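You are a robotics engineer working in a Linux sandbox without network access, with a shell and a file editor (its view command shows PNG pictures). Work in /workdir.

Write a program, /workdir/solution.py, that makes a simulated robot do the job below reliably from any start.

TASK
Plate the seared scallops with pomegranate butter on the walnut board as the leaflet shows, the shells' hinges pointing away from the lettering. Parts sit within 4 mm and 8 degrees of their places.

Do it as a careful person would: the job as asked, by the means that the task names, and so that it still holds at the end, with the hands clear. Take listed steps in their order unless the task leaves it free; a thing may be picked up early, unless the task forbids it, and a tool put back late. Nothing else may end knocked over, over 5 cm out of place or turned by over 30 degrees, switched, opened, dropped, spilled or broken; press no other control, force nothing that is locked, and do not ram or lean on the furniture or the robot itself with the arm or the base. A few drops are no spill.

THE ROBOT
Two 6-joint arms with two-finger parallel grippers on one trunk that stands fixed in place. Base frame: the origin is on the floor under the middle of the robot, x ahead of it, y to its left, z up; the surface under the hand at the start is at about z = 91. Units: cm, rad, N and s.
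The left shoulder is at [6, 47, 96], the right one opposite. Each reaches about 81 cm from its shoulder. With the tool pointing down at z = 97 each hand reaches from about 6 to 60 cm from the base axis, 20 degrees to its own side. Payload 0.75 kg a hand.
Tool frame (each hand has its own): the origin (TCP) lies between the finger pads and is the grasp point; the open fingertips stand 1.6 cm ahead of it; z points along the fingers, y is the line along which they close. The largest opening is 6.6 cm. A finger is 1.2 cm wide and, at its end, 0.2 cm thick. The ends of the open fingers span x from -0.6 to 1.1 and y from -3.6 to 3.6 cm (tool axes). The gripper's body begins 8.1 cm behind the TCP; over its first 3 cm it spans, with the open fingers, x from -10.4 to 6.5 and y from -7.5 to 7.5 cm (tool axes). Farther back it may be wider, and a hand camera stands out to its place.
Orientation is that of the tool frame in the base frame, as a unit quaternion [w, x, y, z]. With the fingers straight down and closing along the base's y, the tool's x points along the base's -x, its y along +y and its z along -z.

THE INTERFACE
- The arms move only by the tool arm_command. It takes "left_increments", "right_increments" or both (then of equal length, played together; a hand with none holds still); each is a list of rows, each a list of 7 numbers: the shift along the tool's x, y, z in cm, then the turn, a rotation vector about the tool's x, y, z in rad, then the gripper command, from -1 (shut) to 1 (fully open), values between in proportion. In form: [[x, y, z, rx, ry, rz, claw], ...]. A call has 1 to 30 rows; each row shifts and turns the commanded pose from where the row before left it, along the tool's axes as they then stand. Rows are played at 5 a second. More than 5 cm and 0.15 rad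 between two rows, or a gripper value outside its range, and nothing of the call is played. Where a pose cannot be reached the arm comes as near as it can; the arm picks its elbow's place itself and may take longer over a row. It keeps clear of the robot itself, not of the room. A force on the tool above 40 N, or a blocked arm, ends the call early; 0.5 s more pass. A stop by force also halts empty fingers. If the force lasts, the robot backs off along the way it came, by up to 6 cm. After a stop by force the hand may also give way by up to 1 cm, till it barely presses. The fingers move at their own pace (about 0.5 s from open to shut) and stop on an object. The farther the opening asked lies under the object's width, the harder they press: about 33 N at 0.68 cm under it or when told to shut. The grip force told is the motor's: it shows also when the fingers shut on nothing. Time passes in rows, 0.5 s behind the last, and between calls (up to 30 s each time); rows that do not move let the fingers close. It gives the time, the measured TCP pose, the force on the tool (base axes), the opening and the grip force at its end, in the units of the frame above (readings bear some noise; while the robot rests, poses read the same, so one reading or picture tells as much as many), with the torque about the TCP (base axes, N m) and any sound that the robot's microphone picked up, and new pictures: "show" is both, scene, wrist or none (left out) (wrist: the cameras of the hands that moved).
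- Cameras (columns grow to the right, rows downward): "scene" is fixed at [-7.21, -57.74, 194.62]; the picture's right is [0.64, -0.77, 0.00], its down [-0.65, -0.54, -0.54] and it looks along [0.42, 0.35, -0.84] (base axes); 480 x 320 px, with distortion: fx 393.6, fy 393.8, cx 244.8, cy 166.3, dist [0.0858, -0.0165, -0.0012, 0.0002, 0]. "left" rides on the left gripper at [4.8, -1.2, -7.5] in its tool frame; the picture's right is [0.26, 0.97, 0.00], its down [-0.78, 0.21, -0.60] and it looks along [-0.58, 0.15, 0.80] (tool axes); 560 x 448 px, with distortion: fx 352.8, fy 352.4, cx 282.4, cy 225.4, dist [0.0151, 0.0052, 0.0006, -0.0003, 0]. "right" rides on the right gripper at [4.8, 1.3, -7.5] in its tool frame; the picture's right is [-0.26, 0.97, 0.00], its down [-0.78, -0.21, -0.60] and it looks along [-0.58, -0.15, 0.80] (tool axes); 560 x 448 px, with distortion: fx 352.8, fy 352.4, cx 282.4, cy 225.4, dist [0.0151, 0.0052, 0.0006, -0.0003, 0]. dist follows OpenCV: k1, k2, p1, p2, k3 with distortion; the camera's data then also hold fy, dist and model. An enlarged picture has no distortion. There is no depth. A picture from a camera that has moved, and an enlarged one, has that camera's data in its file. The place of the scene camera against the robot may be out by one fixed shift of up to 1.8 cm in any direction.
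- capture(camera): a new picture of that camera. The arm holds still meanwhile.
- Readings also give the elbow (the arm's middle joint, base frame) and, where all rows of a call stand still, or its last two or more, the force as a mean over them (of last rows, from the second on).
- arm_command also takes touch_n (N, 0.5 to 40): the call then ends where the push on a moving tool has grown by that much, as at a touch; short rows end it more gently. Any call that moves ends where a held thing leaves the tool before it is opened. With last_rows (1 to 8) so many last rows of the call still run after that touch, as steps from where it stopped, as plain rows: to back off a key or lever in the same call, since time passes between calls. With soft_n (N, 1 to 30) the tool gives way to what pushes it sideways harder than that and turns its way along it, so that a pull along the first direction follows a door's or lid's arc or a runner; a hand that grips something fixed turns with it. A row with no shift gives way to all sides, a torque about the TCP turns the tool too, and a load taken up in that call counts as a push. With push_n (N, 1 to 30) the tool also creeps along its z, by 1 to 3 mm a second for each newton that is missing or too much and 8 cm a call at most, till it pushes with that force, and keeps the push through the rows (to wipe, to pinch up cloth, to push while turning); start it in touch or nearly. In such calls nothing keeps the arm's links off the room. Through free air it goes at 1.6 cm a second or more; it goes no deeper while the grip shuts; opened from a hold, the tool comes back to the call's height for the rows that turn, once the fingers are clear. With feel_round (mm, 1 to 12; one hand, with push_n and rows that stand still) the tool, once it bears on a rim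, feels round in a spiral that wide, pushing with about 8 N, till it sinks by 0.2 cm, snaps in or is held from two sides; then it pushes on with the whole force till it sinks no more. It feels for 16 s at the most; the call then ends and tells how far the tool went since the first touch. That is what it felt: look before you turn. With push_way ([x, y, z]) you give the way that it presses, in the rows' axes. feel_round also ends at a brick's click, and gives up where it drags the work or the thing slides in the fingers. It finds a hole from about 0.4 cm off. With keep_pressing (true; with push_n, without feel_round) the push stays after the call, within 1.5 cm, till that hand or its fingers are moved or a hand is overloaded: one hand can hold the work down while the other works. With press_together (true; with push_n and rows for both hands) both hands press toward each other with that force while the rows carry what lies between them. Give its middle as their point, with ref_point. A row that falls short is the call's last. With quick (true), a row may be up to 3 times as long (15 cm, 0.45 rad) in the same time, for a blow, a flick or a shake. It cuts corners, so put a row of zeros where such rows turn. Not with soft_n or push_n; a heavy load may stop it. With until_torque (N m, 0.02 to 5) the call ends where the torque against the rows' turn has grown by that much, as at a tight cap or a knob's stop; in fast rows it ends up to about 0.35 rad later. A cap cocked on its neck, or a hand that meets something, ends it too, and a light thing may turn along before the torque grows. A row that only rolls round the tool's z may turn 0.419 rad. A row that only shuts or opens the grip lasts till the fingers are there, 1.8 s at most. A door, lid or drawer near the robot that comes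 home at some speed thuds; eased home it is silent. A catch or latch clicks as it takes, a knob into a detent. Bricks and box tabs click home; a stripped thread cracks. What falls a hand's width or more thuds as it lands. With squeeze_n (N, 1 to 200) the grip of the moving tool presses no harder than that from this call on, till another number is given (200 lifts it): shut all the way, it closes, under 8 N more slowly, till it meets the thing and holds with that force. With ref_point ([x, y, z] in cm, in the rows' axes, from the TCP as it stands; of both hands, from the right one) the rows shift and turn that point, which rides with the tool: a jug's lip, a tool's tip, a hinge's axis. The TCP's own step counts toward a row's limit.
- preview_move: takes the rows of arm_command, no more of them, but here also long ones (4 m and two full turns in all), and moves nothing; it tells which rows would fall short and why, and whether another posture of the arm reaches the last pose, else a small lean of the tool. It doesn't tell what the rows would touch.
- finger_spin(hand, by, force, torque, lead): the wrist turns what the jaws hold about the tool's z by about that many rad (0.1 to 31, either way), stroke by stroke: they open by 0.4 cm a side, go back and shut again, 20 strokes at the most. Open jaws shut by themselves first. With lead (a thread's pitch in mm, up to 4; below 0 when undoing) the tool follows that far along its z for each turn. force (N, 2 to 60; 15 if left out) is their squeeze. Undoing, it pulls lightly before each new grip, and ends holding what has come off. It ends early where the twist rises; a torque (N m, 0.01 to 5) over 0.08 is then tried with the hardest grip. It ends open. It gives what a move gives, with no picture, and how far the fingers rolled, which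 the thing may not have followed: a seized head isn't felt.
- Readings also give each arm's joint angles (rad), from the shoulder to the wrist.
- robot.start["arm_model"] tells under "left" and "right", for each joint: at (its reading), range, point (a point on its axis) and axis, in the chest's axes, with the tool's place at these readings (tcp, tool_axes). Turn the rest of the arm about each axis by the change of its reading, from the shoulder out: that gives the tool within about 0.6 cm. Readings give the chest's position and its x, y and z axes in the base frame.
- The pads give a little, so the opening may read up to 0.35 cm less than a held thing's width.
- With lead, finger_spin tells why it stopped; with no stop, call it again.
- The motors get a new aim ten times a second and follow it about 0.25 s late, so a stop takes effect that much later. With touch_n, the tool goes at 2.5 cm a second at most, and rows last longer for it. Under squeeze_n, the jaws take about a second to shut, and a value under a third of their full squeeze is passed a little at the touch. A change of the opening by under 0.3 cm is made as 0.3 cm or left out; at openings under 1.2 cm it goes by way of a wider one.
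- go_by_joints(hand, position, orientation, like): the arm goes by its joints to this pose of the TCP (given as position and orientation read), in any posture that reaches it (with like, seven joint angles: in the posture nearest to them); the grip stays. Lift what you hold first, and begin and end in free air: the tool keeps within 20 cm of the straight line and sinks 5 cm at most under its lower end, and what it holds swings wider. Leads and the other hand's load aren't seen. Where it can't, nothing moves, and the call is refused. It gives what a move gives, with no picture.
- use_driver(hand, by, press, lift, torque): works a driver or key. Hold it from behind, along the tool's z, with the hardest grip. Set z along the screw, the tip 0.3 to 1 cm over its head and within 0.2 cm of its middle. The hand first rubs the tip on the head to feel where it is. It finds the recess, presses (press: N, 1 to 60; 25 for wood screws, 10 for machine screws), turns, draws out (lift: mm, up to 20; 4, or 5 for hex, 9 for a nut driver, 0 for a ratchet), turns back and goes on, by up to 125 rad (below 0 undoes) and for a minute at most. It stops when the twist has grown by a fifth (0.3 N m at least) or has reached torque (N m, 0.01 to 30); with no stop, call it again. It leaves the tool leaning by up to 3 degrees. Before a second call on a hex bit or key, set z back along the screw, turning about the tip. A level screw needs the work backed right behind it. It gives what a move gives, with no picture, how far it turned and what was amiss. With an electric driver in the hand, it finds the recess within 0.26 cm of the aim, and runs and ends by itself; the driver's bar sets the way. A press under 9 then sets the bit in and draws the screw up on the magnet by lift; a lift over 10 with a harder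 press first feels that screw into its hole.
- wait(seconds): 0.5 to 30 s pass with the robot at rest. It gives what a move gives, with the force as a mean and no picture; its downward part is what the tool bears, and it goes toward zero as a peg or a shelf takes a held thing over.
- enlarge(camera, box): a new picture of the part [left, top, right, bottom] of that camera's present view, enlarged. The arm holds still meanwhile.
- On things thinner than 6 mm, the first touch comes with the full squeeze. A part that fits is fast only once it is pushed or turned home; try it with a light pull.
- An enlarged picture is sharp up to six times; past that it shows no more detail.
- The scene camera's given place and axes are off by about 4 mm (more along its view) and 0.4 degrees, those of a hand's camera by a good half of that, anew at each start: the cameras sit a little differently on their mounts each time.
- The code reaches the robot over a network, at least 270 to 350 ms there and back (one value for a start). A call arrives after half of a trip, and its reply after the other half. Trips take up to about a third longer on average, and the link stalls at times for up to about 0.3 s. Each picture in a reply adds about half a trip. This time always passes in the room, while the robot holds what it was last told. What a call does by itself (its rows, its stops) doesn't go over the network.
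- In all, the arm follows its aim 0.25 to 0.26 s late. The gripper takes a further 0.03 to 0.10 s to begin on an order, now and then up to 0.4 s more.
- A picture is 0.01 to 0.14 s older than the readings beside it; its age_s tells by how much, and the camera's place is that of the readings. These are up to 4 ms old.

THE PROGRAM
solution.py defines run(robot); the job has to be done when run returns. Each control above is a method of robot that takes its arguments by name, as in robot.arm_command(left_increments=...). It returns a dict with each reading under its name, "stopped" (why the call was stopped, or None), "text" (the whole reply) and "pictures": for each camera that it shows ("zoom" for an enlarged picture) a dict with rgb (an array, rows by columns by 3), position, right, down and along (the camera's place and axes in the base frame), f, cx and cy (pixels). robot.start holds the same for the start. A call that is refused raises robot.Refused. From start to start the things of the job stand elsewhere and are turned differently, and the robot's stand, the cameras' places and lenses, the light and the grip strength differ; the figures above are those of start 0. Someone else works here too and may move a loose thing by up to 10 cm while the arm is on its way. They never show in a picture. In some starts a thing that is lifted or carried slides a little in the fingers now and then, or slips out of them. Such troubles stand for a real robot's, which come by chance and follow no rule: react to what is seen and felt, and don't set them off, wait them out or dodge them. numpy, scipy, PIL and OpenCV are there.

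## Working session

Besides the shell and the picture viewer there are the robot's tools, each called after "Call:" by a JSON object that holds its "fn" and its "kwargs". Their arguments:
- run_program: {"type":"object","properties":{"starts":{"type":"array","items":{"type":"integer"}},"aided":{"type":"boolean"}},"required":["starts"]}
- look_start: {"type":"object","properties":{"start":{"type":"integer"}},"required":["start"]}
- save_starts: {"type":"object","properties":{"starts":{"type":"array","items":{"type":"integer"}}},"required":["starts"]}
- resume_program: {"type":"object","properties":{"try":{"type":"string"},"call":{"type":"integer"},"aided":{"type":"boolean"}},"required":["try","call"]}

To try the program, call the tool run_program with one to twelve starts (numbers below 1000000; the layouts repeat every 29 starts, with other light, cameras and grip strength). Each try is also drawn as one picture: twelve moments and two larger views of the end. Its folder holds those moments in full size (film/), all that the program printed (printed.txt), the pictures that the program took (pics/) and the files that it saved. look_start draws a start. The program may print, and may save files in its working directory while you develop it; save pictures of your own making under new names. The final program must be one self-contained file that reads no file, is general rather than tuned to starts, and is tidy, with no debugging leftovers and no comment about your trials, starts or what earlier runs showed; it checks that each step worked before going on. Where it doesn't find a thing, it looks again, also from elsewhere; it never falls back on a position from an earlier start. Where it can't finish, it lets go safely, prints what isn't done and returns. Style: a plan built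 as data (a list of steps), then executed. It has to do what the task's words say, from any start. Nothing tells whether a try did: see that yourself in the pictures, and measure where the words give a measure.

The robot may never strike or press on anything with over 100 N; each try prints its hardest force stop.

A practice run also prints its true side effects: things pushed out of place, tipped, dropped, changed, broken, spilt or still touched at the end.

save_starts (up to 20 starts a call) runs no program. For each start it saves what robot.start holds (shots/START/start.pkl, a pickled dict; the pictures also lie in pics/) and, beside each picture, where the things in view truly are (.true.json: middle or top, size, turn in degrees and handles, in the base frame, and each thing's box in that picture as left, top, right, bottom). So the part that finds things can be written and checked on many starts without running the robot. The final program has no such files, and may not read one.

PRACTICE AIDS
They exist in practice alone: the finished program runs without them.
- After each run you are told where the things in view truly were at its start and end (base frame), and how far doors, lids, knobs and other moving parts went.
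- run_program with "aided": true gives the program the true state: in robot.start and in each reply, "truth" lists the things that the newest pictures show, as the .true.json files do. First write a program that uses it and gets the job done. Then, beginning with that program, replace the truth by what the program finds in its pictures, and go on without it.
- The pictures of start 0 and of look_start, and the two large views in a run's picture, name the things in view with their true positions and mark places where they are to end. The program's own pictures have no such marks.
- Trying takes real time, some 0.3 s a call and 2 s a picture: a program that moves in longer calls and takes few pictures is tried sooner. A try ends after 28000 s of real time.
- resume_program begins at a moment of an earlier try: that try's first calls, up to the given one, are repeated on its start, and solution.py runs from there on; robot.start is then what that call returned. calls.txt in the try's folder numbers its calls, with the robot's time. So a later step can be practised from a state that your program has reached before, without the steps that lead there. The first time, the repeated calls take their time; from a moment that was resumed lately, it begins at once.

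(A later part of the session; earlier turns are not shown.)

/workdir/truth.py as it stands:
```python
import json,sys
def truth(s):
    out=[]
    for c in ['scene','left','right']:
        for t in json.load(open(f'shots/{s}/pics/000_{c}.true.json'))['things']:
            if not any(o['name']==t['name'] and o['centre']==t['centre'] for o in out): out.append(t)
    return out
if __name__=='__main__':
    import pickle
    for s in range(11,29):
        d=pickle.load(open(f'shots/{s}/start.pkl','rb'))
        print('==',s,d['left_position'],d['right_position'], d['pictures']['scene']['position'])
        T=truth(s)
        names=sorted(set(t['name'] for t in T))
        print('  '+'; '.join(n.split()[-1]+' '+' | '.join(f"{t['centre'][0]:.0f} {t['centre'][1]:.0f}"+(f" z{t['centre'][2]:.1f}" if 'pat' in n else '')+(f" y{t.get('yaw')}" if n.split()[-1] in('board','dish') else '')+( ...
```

Call:
{"fn": "run_program", "kwargs": {"starts": [0,18,3], "aided": true}}

```text
start 0: the program ran to its end; ended at 1268 s after 483 calls; force stops 0; side effects: none; picture: runs/019_start0/film.png
truly, at the start (base frame, cm): walnut serving board middle [48.7, 5.3, 92.0], turned -87.0 degrees; shell dish middle [51.9, 35.9, 92.2], turned -80.0 degrees; seared king scallop middle [33.7, 20.2, 92.7], turned -87.0 degrees; pomegranate butter pat middle [33.2, -14.0, 92.0], turned -77.0 degrees; shell dish middle [36.7, 37.3, 92.2], turned -83.0 degrees; seared king scallop middle [34.0, 13.0, 92.7], turned -17.0 degrees; pomegranate butter pat middle [32.0, -7.6, 91.6], turned -159.0 degrees; shell dish middle [50.6, 55.4, 92.2], turned 99.0 degrees; seared king scallop middle [34.4, 5.9, 92.7], turned 53.0 degrees; pomegranate butter pat middle [44.4, -23.2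, 91.6], turned -120.0 degrees; pomegranate jelly cup middle [50.3, -22.0, 92.8], turned -106.0 degrees; lemon half middle [35.2, -22.1, 92.5], turned -179.0 degrees; steel resting tray middle [34.0, 13.0, 91.4], turned -87.0 degrees; butter slate middle [36.6, -9.0, 91.3], turned -85.0 degrees; leaflet middle [43.5, -49.9, 104.3], turned -89.0 degrees; measuring jug middle [67.5, -26.0, 98.2], turned 20.0 degrees
truly, at the end (base frame, cm): walnut serving board middle [48.7, 5.3, 92.0], turned -87.0 degrees; shell dish middle [49.7, 2.2, 93.6], turned -87.0 degrees; seared king scallop middle [48.3, 19.7, 94.8], turned -15.0 degrees; pomegranate butter pat middle [48.9, 10.9, 96.7], turned -47.0 degrees; shell dish middle [49.2, 11.0, 93.6], turned -87.0 degrees; seared king scallop middle [48.9, 10.9, 94.8], turned 5.0 degrees; pomegranate butter pat middle [48.3, 19.7, 96.7], turned 169.0 degrees; shell dish middle [48.6, 19.7, 93.6], turned -88.0 degrees; seared king scallop middle [49.4, 2.1, 94.8], turned 49.0 degrees; pomegranate butter pat middle [49.5, 2.1, 96.7], turned -8.0 degrees; pomegranate jelly cup middle [51.6, -5.2, 94.2], turned 5.0 degrees; lemon half middle [47.5, -10.5, 93.9], turned -158.0 degrees; leaflet middle [43.5, -49.9, 104.3], turned -89.0 degrees; butter slate middle [36.6, -9.0, 91.3], turned -85.0 degrees
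truly, parts that move: pepper mill head turns from 0 (shut) to 360 (open) degrees: -0 at the start, -0 to -0 on the way, -0 at the end; salt mill head turns from 0 (shut) to 360 (open) degrees: 0 at the start, 0 to 0 on the way, 0 at the end; steel roll-top box lid turns from 0 (shut) to 78 (open) degrees: -0 at the start, -0 to -0 on the way, -0 at the end
t129 inspect scallop at [49.47  2.3  93.44] d [ 0.3  0.3 -0.6] r [-0.9  1.6 -0. ] tilt 1.8 share 0.84 n 79 like 0.87
    fit130 inspect scallop at [49.5   2.35 93.5 ] d [-0.2  0.3 -0. ] r [-0.  0. -0.] tilt 0.0 share 0.86 n 79 like 0.87
[470] seen shell 3 shell [ 0.8 -0.5  0. ] tilt 0.0 yaw 0.1
[470] seen shell 3 scallop [ 0.7 -0.3  0. ] tilt 0.0 
[470] seen shell 3 butter pat [1.6 0.2 0. ] tilt 0.0 
  TRUE shell 3 shell off mm [ 0.2 -0.3] foot/top [1.4 3.8] yaw 0.0 tilt 0
  TRUE shell 3 scallop off mm [ 1.  -0.5] foot/top [2.5 5.1] yaw 136.0 tilt 0
  TRUE shell 3 pat off mm [1.1 0.5] foot/top [5.1 6.3] yaw 79.0 tilt 0
    fit131 inspect jelly cup at [51.72 -4.93 92.29] d [ 0.5  0.8 -1.1] r [ 0.  -0.1 -0. ] tilt 0.1 share 0.97 n 236 like 0.71
    fit132 inspect jelly cup at [51.62 -4.87 92.4 ] d [-0.9  0.7 -0. ] r [ 0. -0. -0.] tilt 0.0 share 0.98 n 236 like 0.74
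[474] seen jelly cup jelly cup [-0.8 -0.3 -0. ] tilt 0.0 
  TRUE jelly cup cup off mm [0.1 1.4] foot/top [1.4 5.1] yaw 92.0 tilt 0
    fit133 inspect lemon half at [ 47.65 -10.27  92.5 ] d [-0.5 -0.2  1. ] r [-0.4  0.8  0. ] tilt 0.9 share 0.98 n 127 like 0.98
    fit134 inspect lemon half at [ 47.7  -10.24  92.4 ] d [0.2 0.1 0. ] r [-0.  0.  0.] tilt 0.0 share 0.96 n 127 like 0.98
[480] seen lemon half lemon half [0.5 1.2 0. ] tilt 0.0 
  TRUE lemon half lemon off mm [1.  1.6] foot/top [1.4 4.4] yaw -71.0 tilt 0
=== END
[177] Trying again: the left arm was stopped: stopped in row 7 (left hand): the held thing left the tool; the commanded pose is now the measured one.
[252] Trying again: the scallop is not where it was.
[266] Trying again: no hand can take the scallop.
  TRUE shell 3 shell off mm [ 0.2 -0.3] foot/top [1.4 3.8] yaw 0.0 tilt 0
  TRUE shell 1 scallop off mm [-0.9 -2.3] foot/top [2.5 5.1] yaw 72.0 tilt 0
  TRUE shell 2 pat off mm [ 0.1 -0.9] foot/top [5.1 6.3] yaw 40.0 tilt 0
  TRUE shell 2 shell off mm [-0.8 -0.7] foot/top [1.4 3.8] yaw 0.0 tilt 0
  TRUE shell 2 scallop off mm [ 0.1 -0.9] foot/top [2.5 5.1] yaw 92.0 tilt 0
  TRUE shell 1 pat off mm [-0.9 -2.3] foot/top [5.1 6.3] yaw 256.0 tilt 0
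  TRUE shell 1 shell off mm [-0.8 -2.2] foot/top [1.4 3.8] yaw -1.0 tilt 0
  TRUE shell 3 scallop off mm [ 1.  -0.5] foot/top [2.5 5.1] yaw 136.0 tilt 0
  TRUE shell 3 pat off mm [1.1 0.5] foot/top [5.1 6.3] yaw 79.0 tilt 0
  TRUE jelly cup cup off mm [0.1 1.4] foot/top [1.4 5.1] yaw 92.0 tilt 0
  TRUE lemon half lemon off mm [1.  1.6] foot/top [1.4 4.4] yaw -71.0 tilt 0
real s 521 calls 483

start 18: the program ran to its end; ended at 1432 s after 553 calls; force stops 0; side effects: none; picture: runs/019_start18/film.png
truly, at the start (base frame, cm): walnut serving board middle [44.0, 4.5, 92.0], turned 89.0 degrees; shell dish middle [44.0, 30.3, 92.2], turned -82.0 degrees; seared king scallop middle [31.4, 20.2, 92.7], turned -91.0 degrees; pomegranate butter pat middle [26.9, -9.5, 92.3], turned -134.0 degrees; shell dish middle [32.8, 35.4, 92.2], turned 76.0 degrees; seared king scallop middle [31.3, 13.0, 92.7], turned -21.0 degrees; pomegranate butter pat middle [31.9, -22.4, 91.6], turned -166.0 degrees; shell dish middle [44.6, 46.4, 92.2], turned -120.0 degrees; seared king scallop middle [31.2, 5.8, 92.7], turned 49.0 degrees; pomegranate butter pat middle [24.3, 10.2, 91.6], turned 151.0 degrees; pomegranate jelly cup middle [47.2, -21.2, 92.8], turned 81.0 degrees; lemon half middle [39.3, -22.2, 92.5], turned -83.0 degrees; steel resting tray middle [31.3, 13.0, 91.4], turned -91.0 degrees; butter slate middle [28.6, -9.4, 91.3], turned -91.0 degrees; leaflet middle [39.9, -49.0, 104.3], turned -91.0 degrees; measuring jug middle [62.5, -26.0, 98.2], turned 20.0 degrees
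truly, at the end (base frame, cm): walnut serving board middle [44.0, 4.5, 92.0], turned 89.0 degrees; shell dish middle [43.0, -1.0, 93.6], turned 89.0 degrees; seared king scallop middle [43.7, 7.6, 94.8], turned -92.0 degrees; pomegranate butter pat middle [43.4, -9.7, 96.7], turned -143.0 degrees; shell dish middle [43.2, 7.5, 93.6], turned 89.0 degrees; seared king scallop middle [43.3, -1.0, 94.8], turned -31.0 degrees; pomegranate butter pat middle [43.4, -1.0, 96.7], turned -141.0 degrees; shell dish middle [42.9, -9.8, 93.6], turned 88.0 degrees; seared king scallop middle [43.4, -9.7, 94.8], turned 31.0 degrees; pomegranate butter pat middle [43.5, 7.5, 96.7], turned 123.0 degrees; pomegranate jelly cup middle [41.9, 15.2, 94.2], turned 36.0 degrees; lemon half middle [46.3, 20.0, 93.9], turned -112.0 degrees; leaflet middle [39.9, -49.0, 104.3], turned -91.0 degrees; butter slate middle [28.6, -9.4, 91.3], turned -91.0 degrees
truly, parts that move: salt mill head turns from 0 (shut) to 360 (open) degrees: 0 at the start, 0 to 0 on the way, 0 at the end; pepper mill head turns from 0 (shut) to 360 (open) degrees: -0 at the start, -0 to -0 on the way, -0 at the end; steel roll-top box lid turns from 0 (shut) to 78 (open) degrees: -0 at the start, -0 to -0 on the way, -0 at the end
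ect shell at [43.26  7.69 92.45] d [0.  0.2 0.5] r [ 0.1 -0.4 -0.1] tilt 0.4 share 0.99 n 221 like 0.76
    fit142 inspect shell at [43.25  7.68 92.4 ] d [ 0.1 -0.1  0. ] r [ 0.  -0.  -0.1] tilt 0.0 share 0.98 n 221 like 0.76
    fit143 inspect scallop at [43.43  7.66 93.49] d [ 0.2 -0.5 -0.1] r [-1.4 -0.2  0. ] tilt 1.4 share 0.73 n 78 like 0.91
    fit144 inspect scallop at [43.41  7.71 93.5 ] d [-0.2  0.1 -0. ] r [-0.  0.  0.] tilt 0.0 share 0.76 n 80 like 0.91
[543] seen shell 3 shell [-1.2 -0.4  0. ] tilt 0.0 yaw -0.1
[543] seen shell 3 scallop [-0.8 -1.9  0. ] tilt 0.0 
[543] seen shell 3 butter pat [-1.3 -0.3  0. ] tilt 0.0 
  TRUE shell 3 scallop off mm [-0.4 -2.3] foot/top [2.5 5.1] yaw -181.0 tilt 0
  TRUE shell 3 shell off mm [-1.4 -0.2] foot/top [1.4 3.8] yaw 0.0 tilt 0
  TRUE shell 3 pat off mm [-1.4 -0.3] foot/top [5.1 6.3] yaw 34.0 tilt 0
    fit145 inspect jelly cup at [41.56 15.32 92.34] d [-0.2 -0.1 -0.6] r [ 0.3 -0.1 -0. ] tilt 0.3 share 0.99 n 236 like 0.97
    fit146 inspect jelly cup at [41.55 15.31 92.4 ] d [-0.1 -0.  -0. ] r [ 0.  0. -0.] tilt 0.0 share 0.99 n 236 like 0.97
[547] seen jelly cup jelly cup [-0.1  1.2  0. ] tilt 0.0 
  TRUE jelly cup cup off mm [0.3 0.8] foot/top [1.4 5.1] yaw -53.0 tilt 0
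    fit147 inspect lemon half at [46.01 20.18 92.52] d [-0.2 -0.1  1.2] r [-0.2 -0.5 -0. ] tilt 0.5 share 1.00 n 134 like 0.97
    fit148 inspect lemon half at [46.   20.19 92.4 ] d [ 0.1 -0.   0. ] r [-0. -0. -0.] tilt 0.0 share 1.00 n 134 like 0.97
[551] seen lemon half lemon half [-0.6  1.3  0. ] tilt 0.0 
  TRUE lemon half lemon off mm [-0.8  1.6] foot/top [1.4 4.4] yaw -201.0 tilt 0
=== END

  TRUE shell 2 shell off mm [0.7 0.3] foot/top [1.4 3.8] yaw 0.0 tilt 0
  TRUE shell 3 scallop off mm [-0.4 -2.3] foot/top [2.5 5.1] yaw -181.0 tilt 0
  TRUE shell 1 pat off mm [ 1.  -2.3] foot/top [5.1 6.3] yaw -232.0 tilt 0
  TRUE shell 3 shell off mm [-1.4 -0.2] foot/top [1.4 3.8] yaw 0.0 tilt 0
  TRUE shell 2 scallop off mm [0.8 0.2] foot/top [2.5 5.1] yaw -120.0 tilt 0
  TRUE shell 2 pat off mm [ 0.8 -0.8] foot/top [5.1 6.3] yaw -230.0 tilt 0
  TRUE shell 1 shell off mm [-0.1 -0.2] foot/top [1.4 3.8] yaw -1.0 tilt 0
  TRUE shell 1 scallop off mm [ 1.  -2.3] foot/top [2.5 5.1] yaw -58.0 tilt 0
  TRUE shell 3 pat off mm [-1.4 -0.3] foot/top [5.1 6.3] yaw 34.0 tilt 0
  TRUE jelly cup cup off mm [0.3 0.8] foot/top [1.4 5.1] yaw -53.0 tilt 0
  TRUE lemon half lemon off mm [-0.8  1.6] foot/top [1.4 4.4] yaw -201.0 tilt 0
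real s 623 calls 553

start 3: the program ran to its end; ended at 1366 s after 459 calls; force stops 0; side effects: none; picture: runs/019_start3/film.png
truly, at the start (base frame, cm): walnut serving board middle [48.0, 6.9, 92.0], turned -90.0 degrees; shell dish middle [46.7, 36.2, 92.2], turned -100.0 degrees; seared king scallop middle [33.0, 20.2, 92.7], turned -86.0 degrees; pomegranate butter pat middle [36.4, -11.1, 92.3], turned -165.0 degrees; shell dish middle [32.2, 31.9, 92.2], turned 15.0 degrees; seared king scallop middle [33.6, 13.1, 92.7], turned -16.0 degrees; pomegranate butter pat middle [29.2, -10.1, 91.6], turned 161.0 degrees; shell dish middle [39.9, 48.9, 92.2], turned 56.0 degrees; seared king scallop middle [34.1, 5.9, 92.7], turned 54.0 degrees; pomegranate butter pat middle [51.8, -25.9, 91.6], turned 92.0 degrees; pomegranate jelly cup middle [48.9, -17.1, 92.8], turned 144.0 degrees; lemon half middle [41.5, -21.6, 92.5], turned -85.0 degrees; steel resting tray middle [33.6, 13.1, 91.4], turned -86.0 degrees; butter slate middle [35.5, -9.3, 91.3], turned -90.0 degrees; leaflet middle [45.4, -50.0, 104.3], turned -90.0 degrees; measuring jug middle [67.5, -26.0, 98.2], turned 20.0 degrees
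truly, at the end (base frame, cm): walnut serving board middle [48.0, 6.9, 92.0], turned -90.0 degrees; shell dish middle [48.9, 12.6, 93.6], turned -90.0 degrees; seared king scallop middle [48.5, 3.8, 94.8], turned -96.0 degrees; pomegranate butter pat middle [48.5, 21.1, 96.7], turned -140.0 degrees; shell dish middle [48.8, 3.7, 93.6], turned -92.0 degrees; seared king scallop middle [48.6, 12.5, 94.8], turned -7.0 degrees; pomegranate butter pat middle [48.5, 12.5, 96.7], turned -173.0 degrees; shell dish middle [48.9, 21.3, 93.6], turned -90.0 degrees; seared king scallop middle [48.6, 21.2, 94.8], turned 71.0 degrees; pomegranate butter pat middle [51.8, -25.9, 91.6], turned 92.0 degrees; pomegranate jelly cup middle [48.9, -17.1, 92.8], turned 144.0 degrees; lemon half middle [41.5, -21.6, 92.5], turned -85.0 degrees; leaflet middle [45.4, -50.0, 104.3], turned -90.0 degrees; butter slate middle [35.5, -9.3, 91.3], turned -90.0 degrees
truly, parts that move: pepper mill head turns from 0 (shut) to 360 (open) degrees: -0 at the start, -0 to -0 on the way, -0 at the end; salt mill head turns from 0 (shut) to 360 (open) degrees: 0 at the start, 0 to 0 on the way, 0 at the end
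 52.08 -26.13  91.  ] d [ 0.  0. -0.] r [ 0. -0. -0.] tilt 0.0 share 0.96 n 215 like 1.00
[434] sized up butter pat [ 52.1 -26.1  91. ] tilt 0.0 yaw -0.0
Trying again: no hand can take the butter pat.
[436] find again butter pat
    fit116 size_up butter pat at [ 52.09 -26.17  91.01] d [ 2.9  0.3 -3.4] r [-1.9 -2.5 -0. ] tilt 3.1 share 0.96 n 216 like 0.99
    fit117 size_up butter pat at [ 52.06 -26.15  91.  ] d [ 0.1 -0.1 -0. ] r [-0. -0.  0.] tilt 0.0 share 0.92 n 217 like 1.00
    fit118 size_up butter pat at [ 52.09 -26.18  91.01] d [ 0.9 -1.8 -3.4] r [-2.3 -2.7 -0. ] tilt 3.5 share 0.96 n 216 like 0.99
    fit119 size_up butter pat at [ 52.06 -26.15  91.  ] d [ 0.1 -0.1 -0. ] r [-0. -0.  0.] tilt 0.0 share 0.92 n 217 like 1.00
[452] sized up butter pat [ 52.1 -26.1  91. ] tilt 0.0 yaw -0.0
Trying again: no hand can take the butter pat.
Stopping: the butter pat does not get to its place.
Not done: the butter pat at the place of shell 3.
Not done: the jelly cup at the place of jelly cup.
Not done: the lemon half at the place of lemon half.
=== END
[56] Trying again: the shell is not where it was.
[291] Trying again: no hand can take the butter pat.
[311] Trying again: no hand can take the butter pat.
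[329] Trying again: no hand can take the butter pat.
[347] Trying again: no hand can take the butter pat.
[364] Trying again: no hand can take the butter pat.
[382] Trying again: no hand can take the butter pat.
[399] Trying again: no hand can take the butter pat.
[417] Trying again: no hand can take the butter pat.
[434] Trying again: no hand can take the butter pat.
[452] Trying again: no hand can take the butter pat.
[454] Stopping: the butter pat does not get to its place.
[458] Not done: the butter pat at the place of shell 3.
[458] Not done: the jelly cup at the place of jelly cup.
[458] Not done: the lemon half at the place of lemon half.
  TRUE shell 2 shell off mm [-1.1  0.3] foot/top [1.4 3.8] yaw 0.0 tilt 0
  TRUE shell 3 scallop off mm [-0.3 -0.8] foot/top [2.5 5.1] yaw -6.0 tilt 0
  TRUE shell 1 pat off mm [ 1.1 -0.8] foot/top [5.1 6.3] yaw -50.0 tilt 0
  TRUE shell 3 shell off mm [ 0.6 -0.7] foot/top [1.4 3.8] yaw -2.0 tilt 0
  TRUE shell 2 scallop off mm [-0.1  0.2] foot/top [2.5 5.1] yaw 83.0 tilt 0
  TRUE shell 2 pat off mm [-0.1 -0.8] foot/top [5.1 6.3] yaw -83.0 tilt 0
  TRUE shell 1 shell off mm [-0.9  0.3] foot/top [1.4 3.8] yaw 0.0 tilt 0
  TRUE shell 1 scallop off mm [0.1 0.2] foot/top [2.5 5.1] yaw 161.0 tilt 0
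real s 563 calls 459
```

```bash
cd /workdir; sed -n '/^\[16[0-9]\] carry scallop/,/^\[31[0-9]\]/p' runs/019_start0/printed.txt | grep -v "TRUE\|inspect" | cut -c1-200 | head -70; grep -n "calibrated\|draw\|RELAY" runs/019_start*/printed.txt | cut -c1-200
```

```text
[165] carry scallop left cost 0.5 last at [34.5  5.9 94.4] span 49 h -53 t 11 -> at [48.4 19.8 96.5] span 50 h -32 t 12
[175]   sink: miss before 0.8 at height 6.8; err [0.2 0.8 0.2]
[176] fingers 0 -> 3.7 4.4
   [call 177] stopped in row 7 (left hand): the held thing left the tool; the commanded pose is now the measured one []
Trying again: the left arm was stopped: stopped in row 7 (left hand): the held thing left the tool; the commanded pose is now the measured one.
[179] find again scallop
    fit47 size_up scallop at [32.64 18.33 94.93] d [-1.6  3.3 14.3] r [12.3 -5.8 -0. ] tilt 13.6 share 0.18 n 153 like 0.22
    fit48 size_up scallop at [32.28 18.02 94.87] d [-1.6  1.3  0. ] r [-0.  0.  0.] tilt 0.0 share 0.21 n 153 like 0.23
[192] sized up scallop [32.3 18.  94.9] tilt 0.0 yaw 0.0
[192] carry scallop left cost 0.8 last at [33.4 20.  94.2] span 42 h -116 t 0 -> at [48.6 19.7 96.4] span 54 h -41 t 0
[200]   sink: miss before 0.7 at height 6.1; err [0.5 0.1 0.8]
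[201] fingers 0 -> 3.7 3.9
    fit49 feel_for scallop at [48.35 19.91 95.37] d [ 0.   0.  -0.5] r [ 0. -0. -0.] tilt 2.0 share 0.73 n 33 like 0.87
    fit50 feel_for scallop at [48.35 19.91 95.31] d [0.  0.  4.9] r [ 0. -0. -0.] tilt 2.0 share 0.67 n 33 like 0.87
    fit51 feel_for scallop at [48.36 19.92 94.32] d [0.1 0.1 1. ] r [-0.  0. -0.] tilt 2.0 share 0.23 n 39 like 0.87
[209]   sink: miss before 0.4 at height 5.6; err [ 0.4 -0.1  0.5]
[215] seen shell 1 shell [-0.5 -0.9  0. ] tilt 0.0 yaw -1.6
[215] seen shell 1 scallop [-1.  -0.9 -0. ] tilt 0.0 
[215] carry scallop left cost 0.8 last at [34.1 13.1 94.4] span 43 h -62 t 11 -> at [49.  11.1 96.5] span 55 h -41 t 12
[226]   sink: miss before 0.9 at height 4.9; err [-1.   1.  -0.1]
[227] fingers 0 -> 3.78 1.5
    fit56 feel_for scallop at [49.02 11.15 95.7 ] d [0.  0.  1.9] r [ 0. -0.  0.] tilt 1.9 share 0.77 n 26 like 0.84
    fit57 feel_for scallop at [49.03 11.15 95.66] d [0.  0.  7.5] r [-0. -0.  0.] tilt 2.0 share 0.77 n 26 like 0.84
    fit58 feel_for scallop at [49.02 11.14 94.57] d [ 0.  -0.   2.6] r [ 0. -0.  0.] tilt 1.9 share 0.09 n 35 like 0.80
[236]   sink: miss before 0.1 at height 3.1; err [-0.2  0.4  0.7]
[243] seen shell 2 shell [-1.   0.1  0. ] tilt 0.0 yaw -0.0
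[243] seen shell 2 scallop [-0.3  0.2 -0. ] tilt 0.0 
[243] carry scallop left cost 0.9 last at [32.1 18.2 97.9] span 34 h -44 t 29 -> at [49.4  2.6 96.6] span 55 h -50 t 29
Trying again: the scallop is not where it was.
[254] find again scallop
    fit63 size_up scallop at [52.58 10.17 91.25] d [ 7.8 -0.3  0.5] r [ 3.6 -3.2  0. ] tilt 4.8 share 0.12 n 56 like 0.00
    fit64 size_up scallop at [52.41 10.08 91.4 ] d [-0.5  0.3 -0. ] r [0. 0. 0.] tilt 0.0 share 0.15 n 54 like 0.00
[266] sized up scallop [52.4 10.1 91.4] tilt 0.0 yaw 0.0
Trying again: no hand can take the scallop.
[268] find again scallop
    fit65 size_up scallop at [34.6   6.17 91.32] d [-6.  -0.3  1.2] r [ 1.1 13.2 -0. ] tilt 13.2 share 0.82 n 153 like 0.86
    fit66 size_up scallop at [34.97  6.14 91.4 ] d [-1.1  0.2 -0. ] r [-0.  0. -0.] tilt 0.0 share 0.77 n 158 like 0.87
    fit67 size_up scallop at [34.56  6.19 91.34] d [-4.4 -0.1  1.4] r [ 1.8 14.5 -0. ] tilt 14.6 share 0.86 n 152 like 0.86
    fit68 size_up scallop at [34.97  6.14 91.4 ] d [-1.1  0.2 -0. ] r [-0.  0. -0.] tilt 0.0 share 0.77 n 158 like 0.87
[281] sized up scallop [35.   6.1 91.4] tilt 0.0 yaw -0.0
[281] carry scallop left cost 1.3 last at [34.8  6.3 94.5] span 42 h -53 t 29 -> at [49.4  2.6 96.6] span 55 h -50 t 29
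[291]   sink: miss before 0.4 at height 5.4; err [-0.2  0.4 -0.8]
[292] fingers 0 -> 3.67 4.2
    fit69 feel_for scallop at [49.54  2.48 95.66] d [0.  0.  1.6] r [-0. -0.  0.] tilt 1.7 share 0.74 n 23 like 0.71
    fit70 feel_for scallop at [49.54  2.48 95.13] d [ 0.  -0.   2.3] r [-0.  0.  0.] tilt 1.7 share 0.33 n 27 like 0.79
    fit71 feel_for scallop at [49.54  2.48 93.94] d [ 0.   0.  -3.6] r [ 0.  0. -0.] tilt 1.7 share 0.24 n 41 like 0.49
[303]   sink: miss before 0.1 at height 2.3; err [ 0.6 -0.5  2.1]
[310] seen shell 3 shell [ 0.9 -0.4  0. ] tilt 0.0 yaw 0.1
runs/019_start0/printed.txt:2:[51] calibrated: used 1.00 board 0.05 n 4002 [0.18, 0.26]
runs/019_start0/printed.txt:49:[109] draw out [51.5 36.1 91. ]
runs/019_start18/printed.txt:2:[51] calibrated: used 0.97 board 0.10 n 4069 [0.18, 0.32]
runs/019_start18/printed.txt:28:[51] carry shell left cost 1.7 RELAY at [47.5 31.  94. ] span 41 h 8 t 21 -> at [41.8  3.9 95.4] span 55 h -110 t 22
runs/019_start18/printed.txt:39:[83] carry shell left cost 5.0 RELAY at [47.2 44.8 94.2] span 36 h -30 t 29 -> at [43.1 -4.7 95.6] span 58 h -90 t 29
runs/019_start18/printed.txt:188:[377] carry jelly cup right cost 4.3 RELAY at [ 46.4 -20.6  94.6] span 48 h 143 t -30 -> at [ 34.9 -17.2  94.6] span 50 h 99 t -29
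runs/019_start18/printed.txt:208:[439] carry lemon half right cost 1.0 RELAY at [ 39.  -21.5  94.3] span 47 h 98 t -15 -> at [ 25.5 -21.6  94.3] span 41 h 54 t -14
runs/019_start18/printed.txt:217:[471] carry lemon half right cost 0.0 RELAY at [ 25.4 -21.9  94.3] span 36 h 54 t 0 -> at [ 25.3 -21.8  94.3] span 36 h 54 t 0
runs/019_start3/printed.txt:2:[51] calibrated: used 1.00 board 0.04 n 4411 [0.18, 0.25]
```

View /workdir/runs/019_start3/film.png

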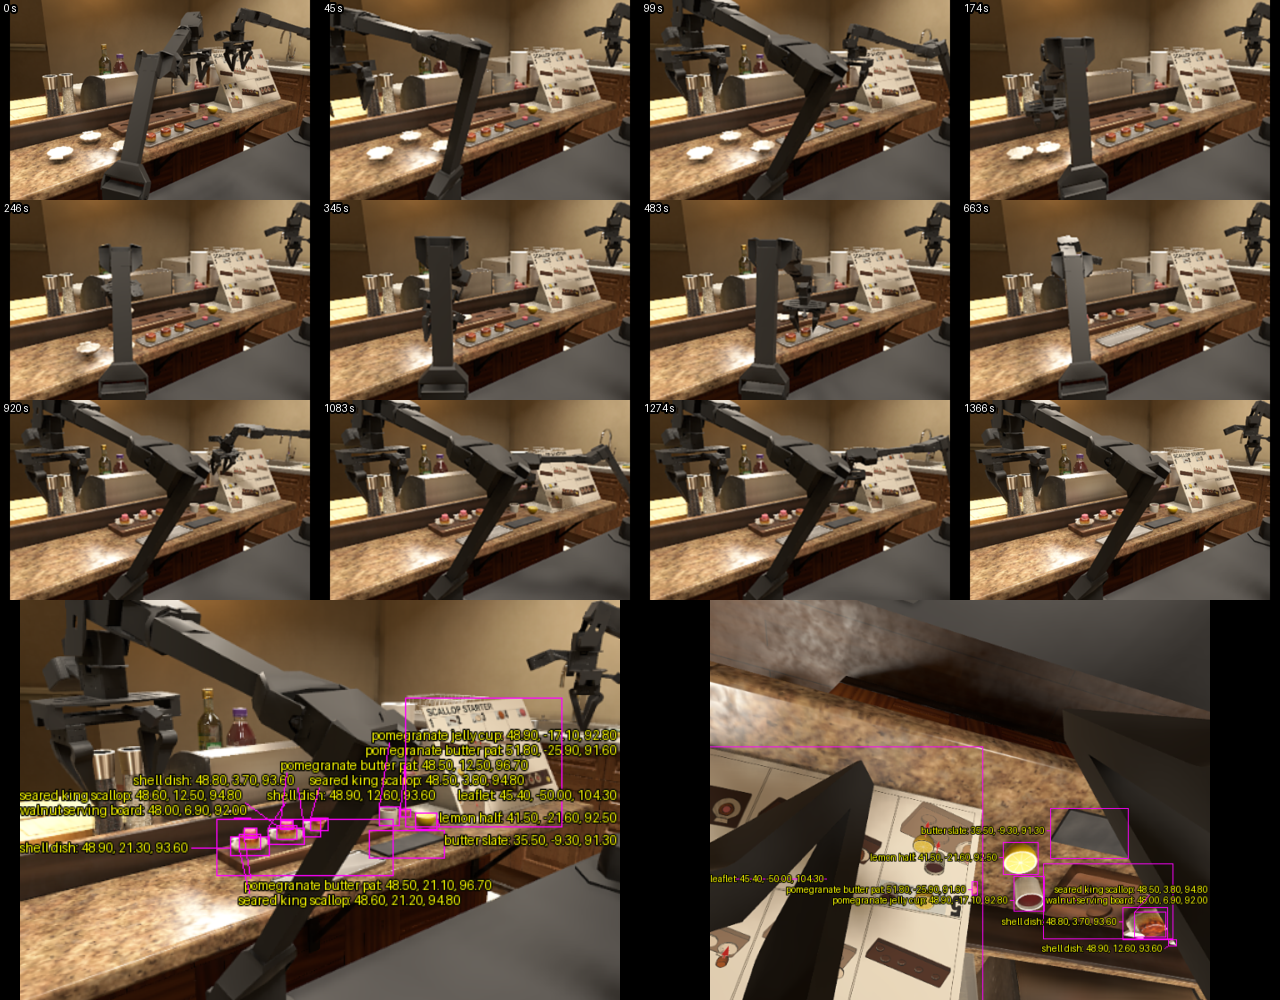

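```bash
cd /workdir/dev; cat plan.py; grep -n "survey" ../runs/019_start3/printed.txt | cut -c1-150
```

```text
import sys,time; sys.path.insert(0,'/workdir/dev')
from data import *
from truth import truth
import types
S=lib('10_','20_','30_','35_','40_','50_','60_')
NAMES={'board':'board','shell':'shell','scallop':'king scallop','butter pat':'butter pat','jelly cup':'cup','lemon half':'lemon half','tray':'tray','slate':'slate','leaflet':'leaflet'}
def tpose(t,kind):
    P=S.flat(*t['centre'][:2],t['foot_top_z'][0],np.radians(t['yaw']))
    if kind is S.SHELL: P=P@S.pose((0,-.29,0))
    if kind is S.LEAFLET: P=P@S.flat(-21,-9.65,0,np.pi/2)
    return P
def room_of(s):
    T=truth(s); bx=[t for t in T if 'board' in t['name']][0]['centre'][0]; near=22 if bx<46.5 else 27 if bx<52 else 32
    R=S.Room(); R.near=near; R.things.append(S.Thing(S.RAIL,S.flat(near+29.3,15,91)))
    for k in S.KINDS[1:]:
        for t in T:
            if NAMES[k.name] in t['name']:
                P=tpose(t,k)
                if k is S.PAT and t['tilt']:
                    # lean up toward the nearest slate or tray
                    c=np.array(t['centre']); best=None
                    for o in R.of(S.SLATE)+R.of(S.TRAY):
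                        l=S.apply(S.inv(o.pose),c); h=o.kind.solids[0].max(0); d=np.clip(l,-h+.6,h-.6)-l; d[2]=0
                        if best is None or np.linalg.norm(d)<np.linalg.norm(best): best=o.pose[:3,:3]@d
                    best/=np.linalg.norm(best); P=S.pose(c,S.rot(np.cross(best,S.UP)*np.radians(t['tilt'])))@S.pose((0,0,-.6))
                R.things.append(S.Thing(k,P))
    R.things[0].pose[1,3]=R.of(S.LEAFLET)[0].pose[1,3]
    return R
def desc(leg,T):
    z=T[:3,2]; h=np.degrees(np.arctan2(-T[1,0],-T[0,0])); return '%dh%dt%d'%(np.linalg.norm(T[:3,3]-20*z-S.SHOULDER[leg.hand]),h,np.degrees(np.arcsin(-T[2,0])))
if __name__=='__main__':
  for s in map(int,sys.argv[1:]):
    R=room_of(s); eyes={h:types.SimpleNamespace(calibration=S.Calibration(h)) for h in S.HANDS}; P=S.Planner(R,eyes); B=R.of(S.BOARD)[0].pose; t0=time.time(); out=[]
    sh=[B@S.pose((*S.RECESSES['shell %d'%i][:2],1.6)) for i in (1,2,3)]
    jobs=[(t,g,R.of(S.BOARD)[0]) for t,g in zip(R.of(S.SHELL),sh)]+[(t,g@S.pose((0,0,.4)),b) for t,g,b in zip(R.of(S.SCALLOP),sh,R.of(S.SHELL))]+[(t,g@S.pose((0,0,3)),b) for t,g,b in zip(R.of(S.PAT),sh,R.of(S.SCALLOP))]+[(R.of(k)[0],B@S.pose((*S.RECESSES[k.name][:2],1.6)),R.of(S.BOARD)[0]) for k in (S.CUP,S.LEMON)]
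    for t,g,b in jobs:
        o=t.kind.name[:2]+':'
        for k in range(3):
            try: leg=P.route(t,g,b); last=leg.last
            except S.Trouble as e: o+='FAIL '+str(e); break
            o+='%s[%s>%s %.1f]'%(leg.hand[0],desc(leg,t.pose@leg.held),desc(leg,leg.goal@leg.held),leg.cost); t.pose=leg.goal
            if last: break
        t.pose=g; out.append(o)
    print(s,'t%d'%(time.time()-t0),' '.join(out),flush=True)
3:    fit1 survey rail at [ 56.63 -29.    91.  ] d [-3.7 -0.  -0. ] r [-0.  -0.  -0.2] tilt 0.0 share 0.83 n 982 like -1.00
4:    fit2 survey board at [48.47  6.7  91.  ] d [ 0.7 -1.   0. ] r [ 0.  -0.  -0.7] tilt 0.0 share 0.89 n 2827 like -1.00
5:    fit3 survey board at [48.47  6.7  91.  ] d [ 0. -0.  0.] r [ 0. -0.  0.] tilt 0.0 share 0.89 n 2827 like -1.00
6:    fit4 survey shell at [47.04 36.06 91.  ] d [0.4 0.6 0. ] r [ 0.   0.  -0.3] tilt 0.0 share 0.99 n 670 like -1.00
7:    fit5 survey shell at [47.04 36.07 91.  ] d [0. 0. 0.] r [0. 0. 0.] tilt 0.0 share 0.99 n 670 like -1.00
8:    fit6 survey shell at [32.89 31.52 91.  ] d [0.9 1.2 0. ] r [ 0.  -0.  -5.7] tilt 0.0 share 0.99 n 383 like -1.00
9:    fit7 survey shell at [32.89 31.52 91.  ] d [0. 0. 0.] r [ 0. -0. -0.] tilt 0.0 share 0.99 n 383 like -1.00
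10:    fit8 survey shell at [40.84 48.56 91.  ] d [ 0.4 -0.4  0. ] r [-0.  -0.  -4.3] tilt 0.0 share 1.00 n 539 like -1.00
11:    fit9 survey shell at [40.84 48.56 91.  ] d [ 0. -0.  0.] r [-0. -0. -0.] tilt 0.0 share 1.00 n 539 like -1.00
12:    fit10 survey scallop at [33.53 20.13 91.2 ] d [1.3 1.3 0. ] r [ 0. -0.  0.] tilt 0.0 share 0.92 n 118 like -1.00
13:    fit11 survey scallop at [33.5  20.06 91.4 ] d [-0.3 -0.7 -0. ] r [-0. -0. -0.] tilt 0.0 share 0.88 n 118 like -1.00
14:    fit12 survey scallop at [34.55  5.76 91.2 ] d [1.5 1.6 0. ] r [ 0. -0. -0.] tilt 0.0 share 0.80 n 143 like -1.00
15:    fit13 survey scallop at [34.5  5.7 91.4] d [-0.5 -0.6 -0. ] r [ 0.  0. -0.] tilt 0.0 share 0.87 n 143 like -1.00
16:    fit14 survey scallop at [34.06 12.93 91.2 ] d [ 0.6 -0.7  0. ] r [ 0. -0. -0.] tilt 0.0 share 0.87 n 178 like -1.00
17:    fit15 survey scallop at [34.02 12.89 91.4 ] d [-0.4 -0.4 -0. ] r [ 0.  0. -0.] tilt 0.0 share 0.87 n 176 like -1.00
18:    fit16 survey butter pat at [ 36.78 -11.28  91.73] d [-0.2  1.2  3.8] r [-2.3 -3.   0. ] tilt 3.8 share 0.96 n 600 like -1.00
19:    fit17 survey butter pat at [ 36.76 -11.26  91.7 ] d [ 0.2 -0.2  0. ] r [-0. -0. -0.] tilt 0.0 share 0.96 n 599 like -1.00
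20:    fit18 survey butter pat at [ 29.6  -10.26  91.01] d [ 2.  -0.6 -3.4] r [-4.4 -0.4 -0. ] tilt 4.4 share 0.94 n 635 like -1.00
21:    fit19 survey butter pat at [ 29.6 -10.2  91. ] d [ 0.1 -0.2  0. ] r [-0. -0. -0.] tilt 0.0 share 0.95 n 635 like -1.00
22:    fit20 survey butter pat at [ 52.11 -26.1   91.04] d [ 5.1 -1.  -3.1] r [-1.5 -2.8 -0. ] tilt 3.2 share 0.97 n 376 like -1.00
23:    fit21 survey butter pat at [ 52.1 -26.1  91. ] d [ 0.4 -0.2  0. ] r [-0. -0. -0.] tilt 0.0 share 0.97 n 378 like -1.00
24:    fit22 survey jelly cup at [ 49.14 -17.28  91.  ] d [-2.6  1.2 -0. ] r [-0. -0. -0.] tilt 0.0 share 0.88 n 979 like -1.00
25:    fit23 survey jelly cup at [ 49.14 -17.28  91.  ] d [ 0. -0. -0.] r [-0. -0. -0.] tilt 0.0 share 0.88 n 979 like -1.00
26:    fit24 survey lemon half at [ 41.81 -21.77  91.  ] d [2.1 0.3 0. ] r [-0. -0. -0.] tilt 0.0 share 1.00 n 426 like -1.00
27:    fit25 survey lemon half at [ 41.81 -21.77  91.  ] d [0. 0. 0.] r [-0. -0. -0.] tilt 0.0 share 1.00 n 426 like -1.00
```

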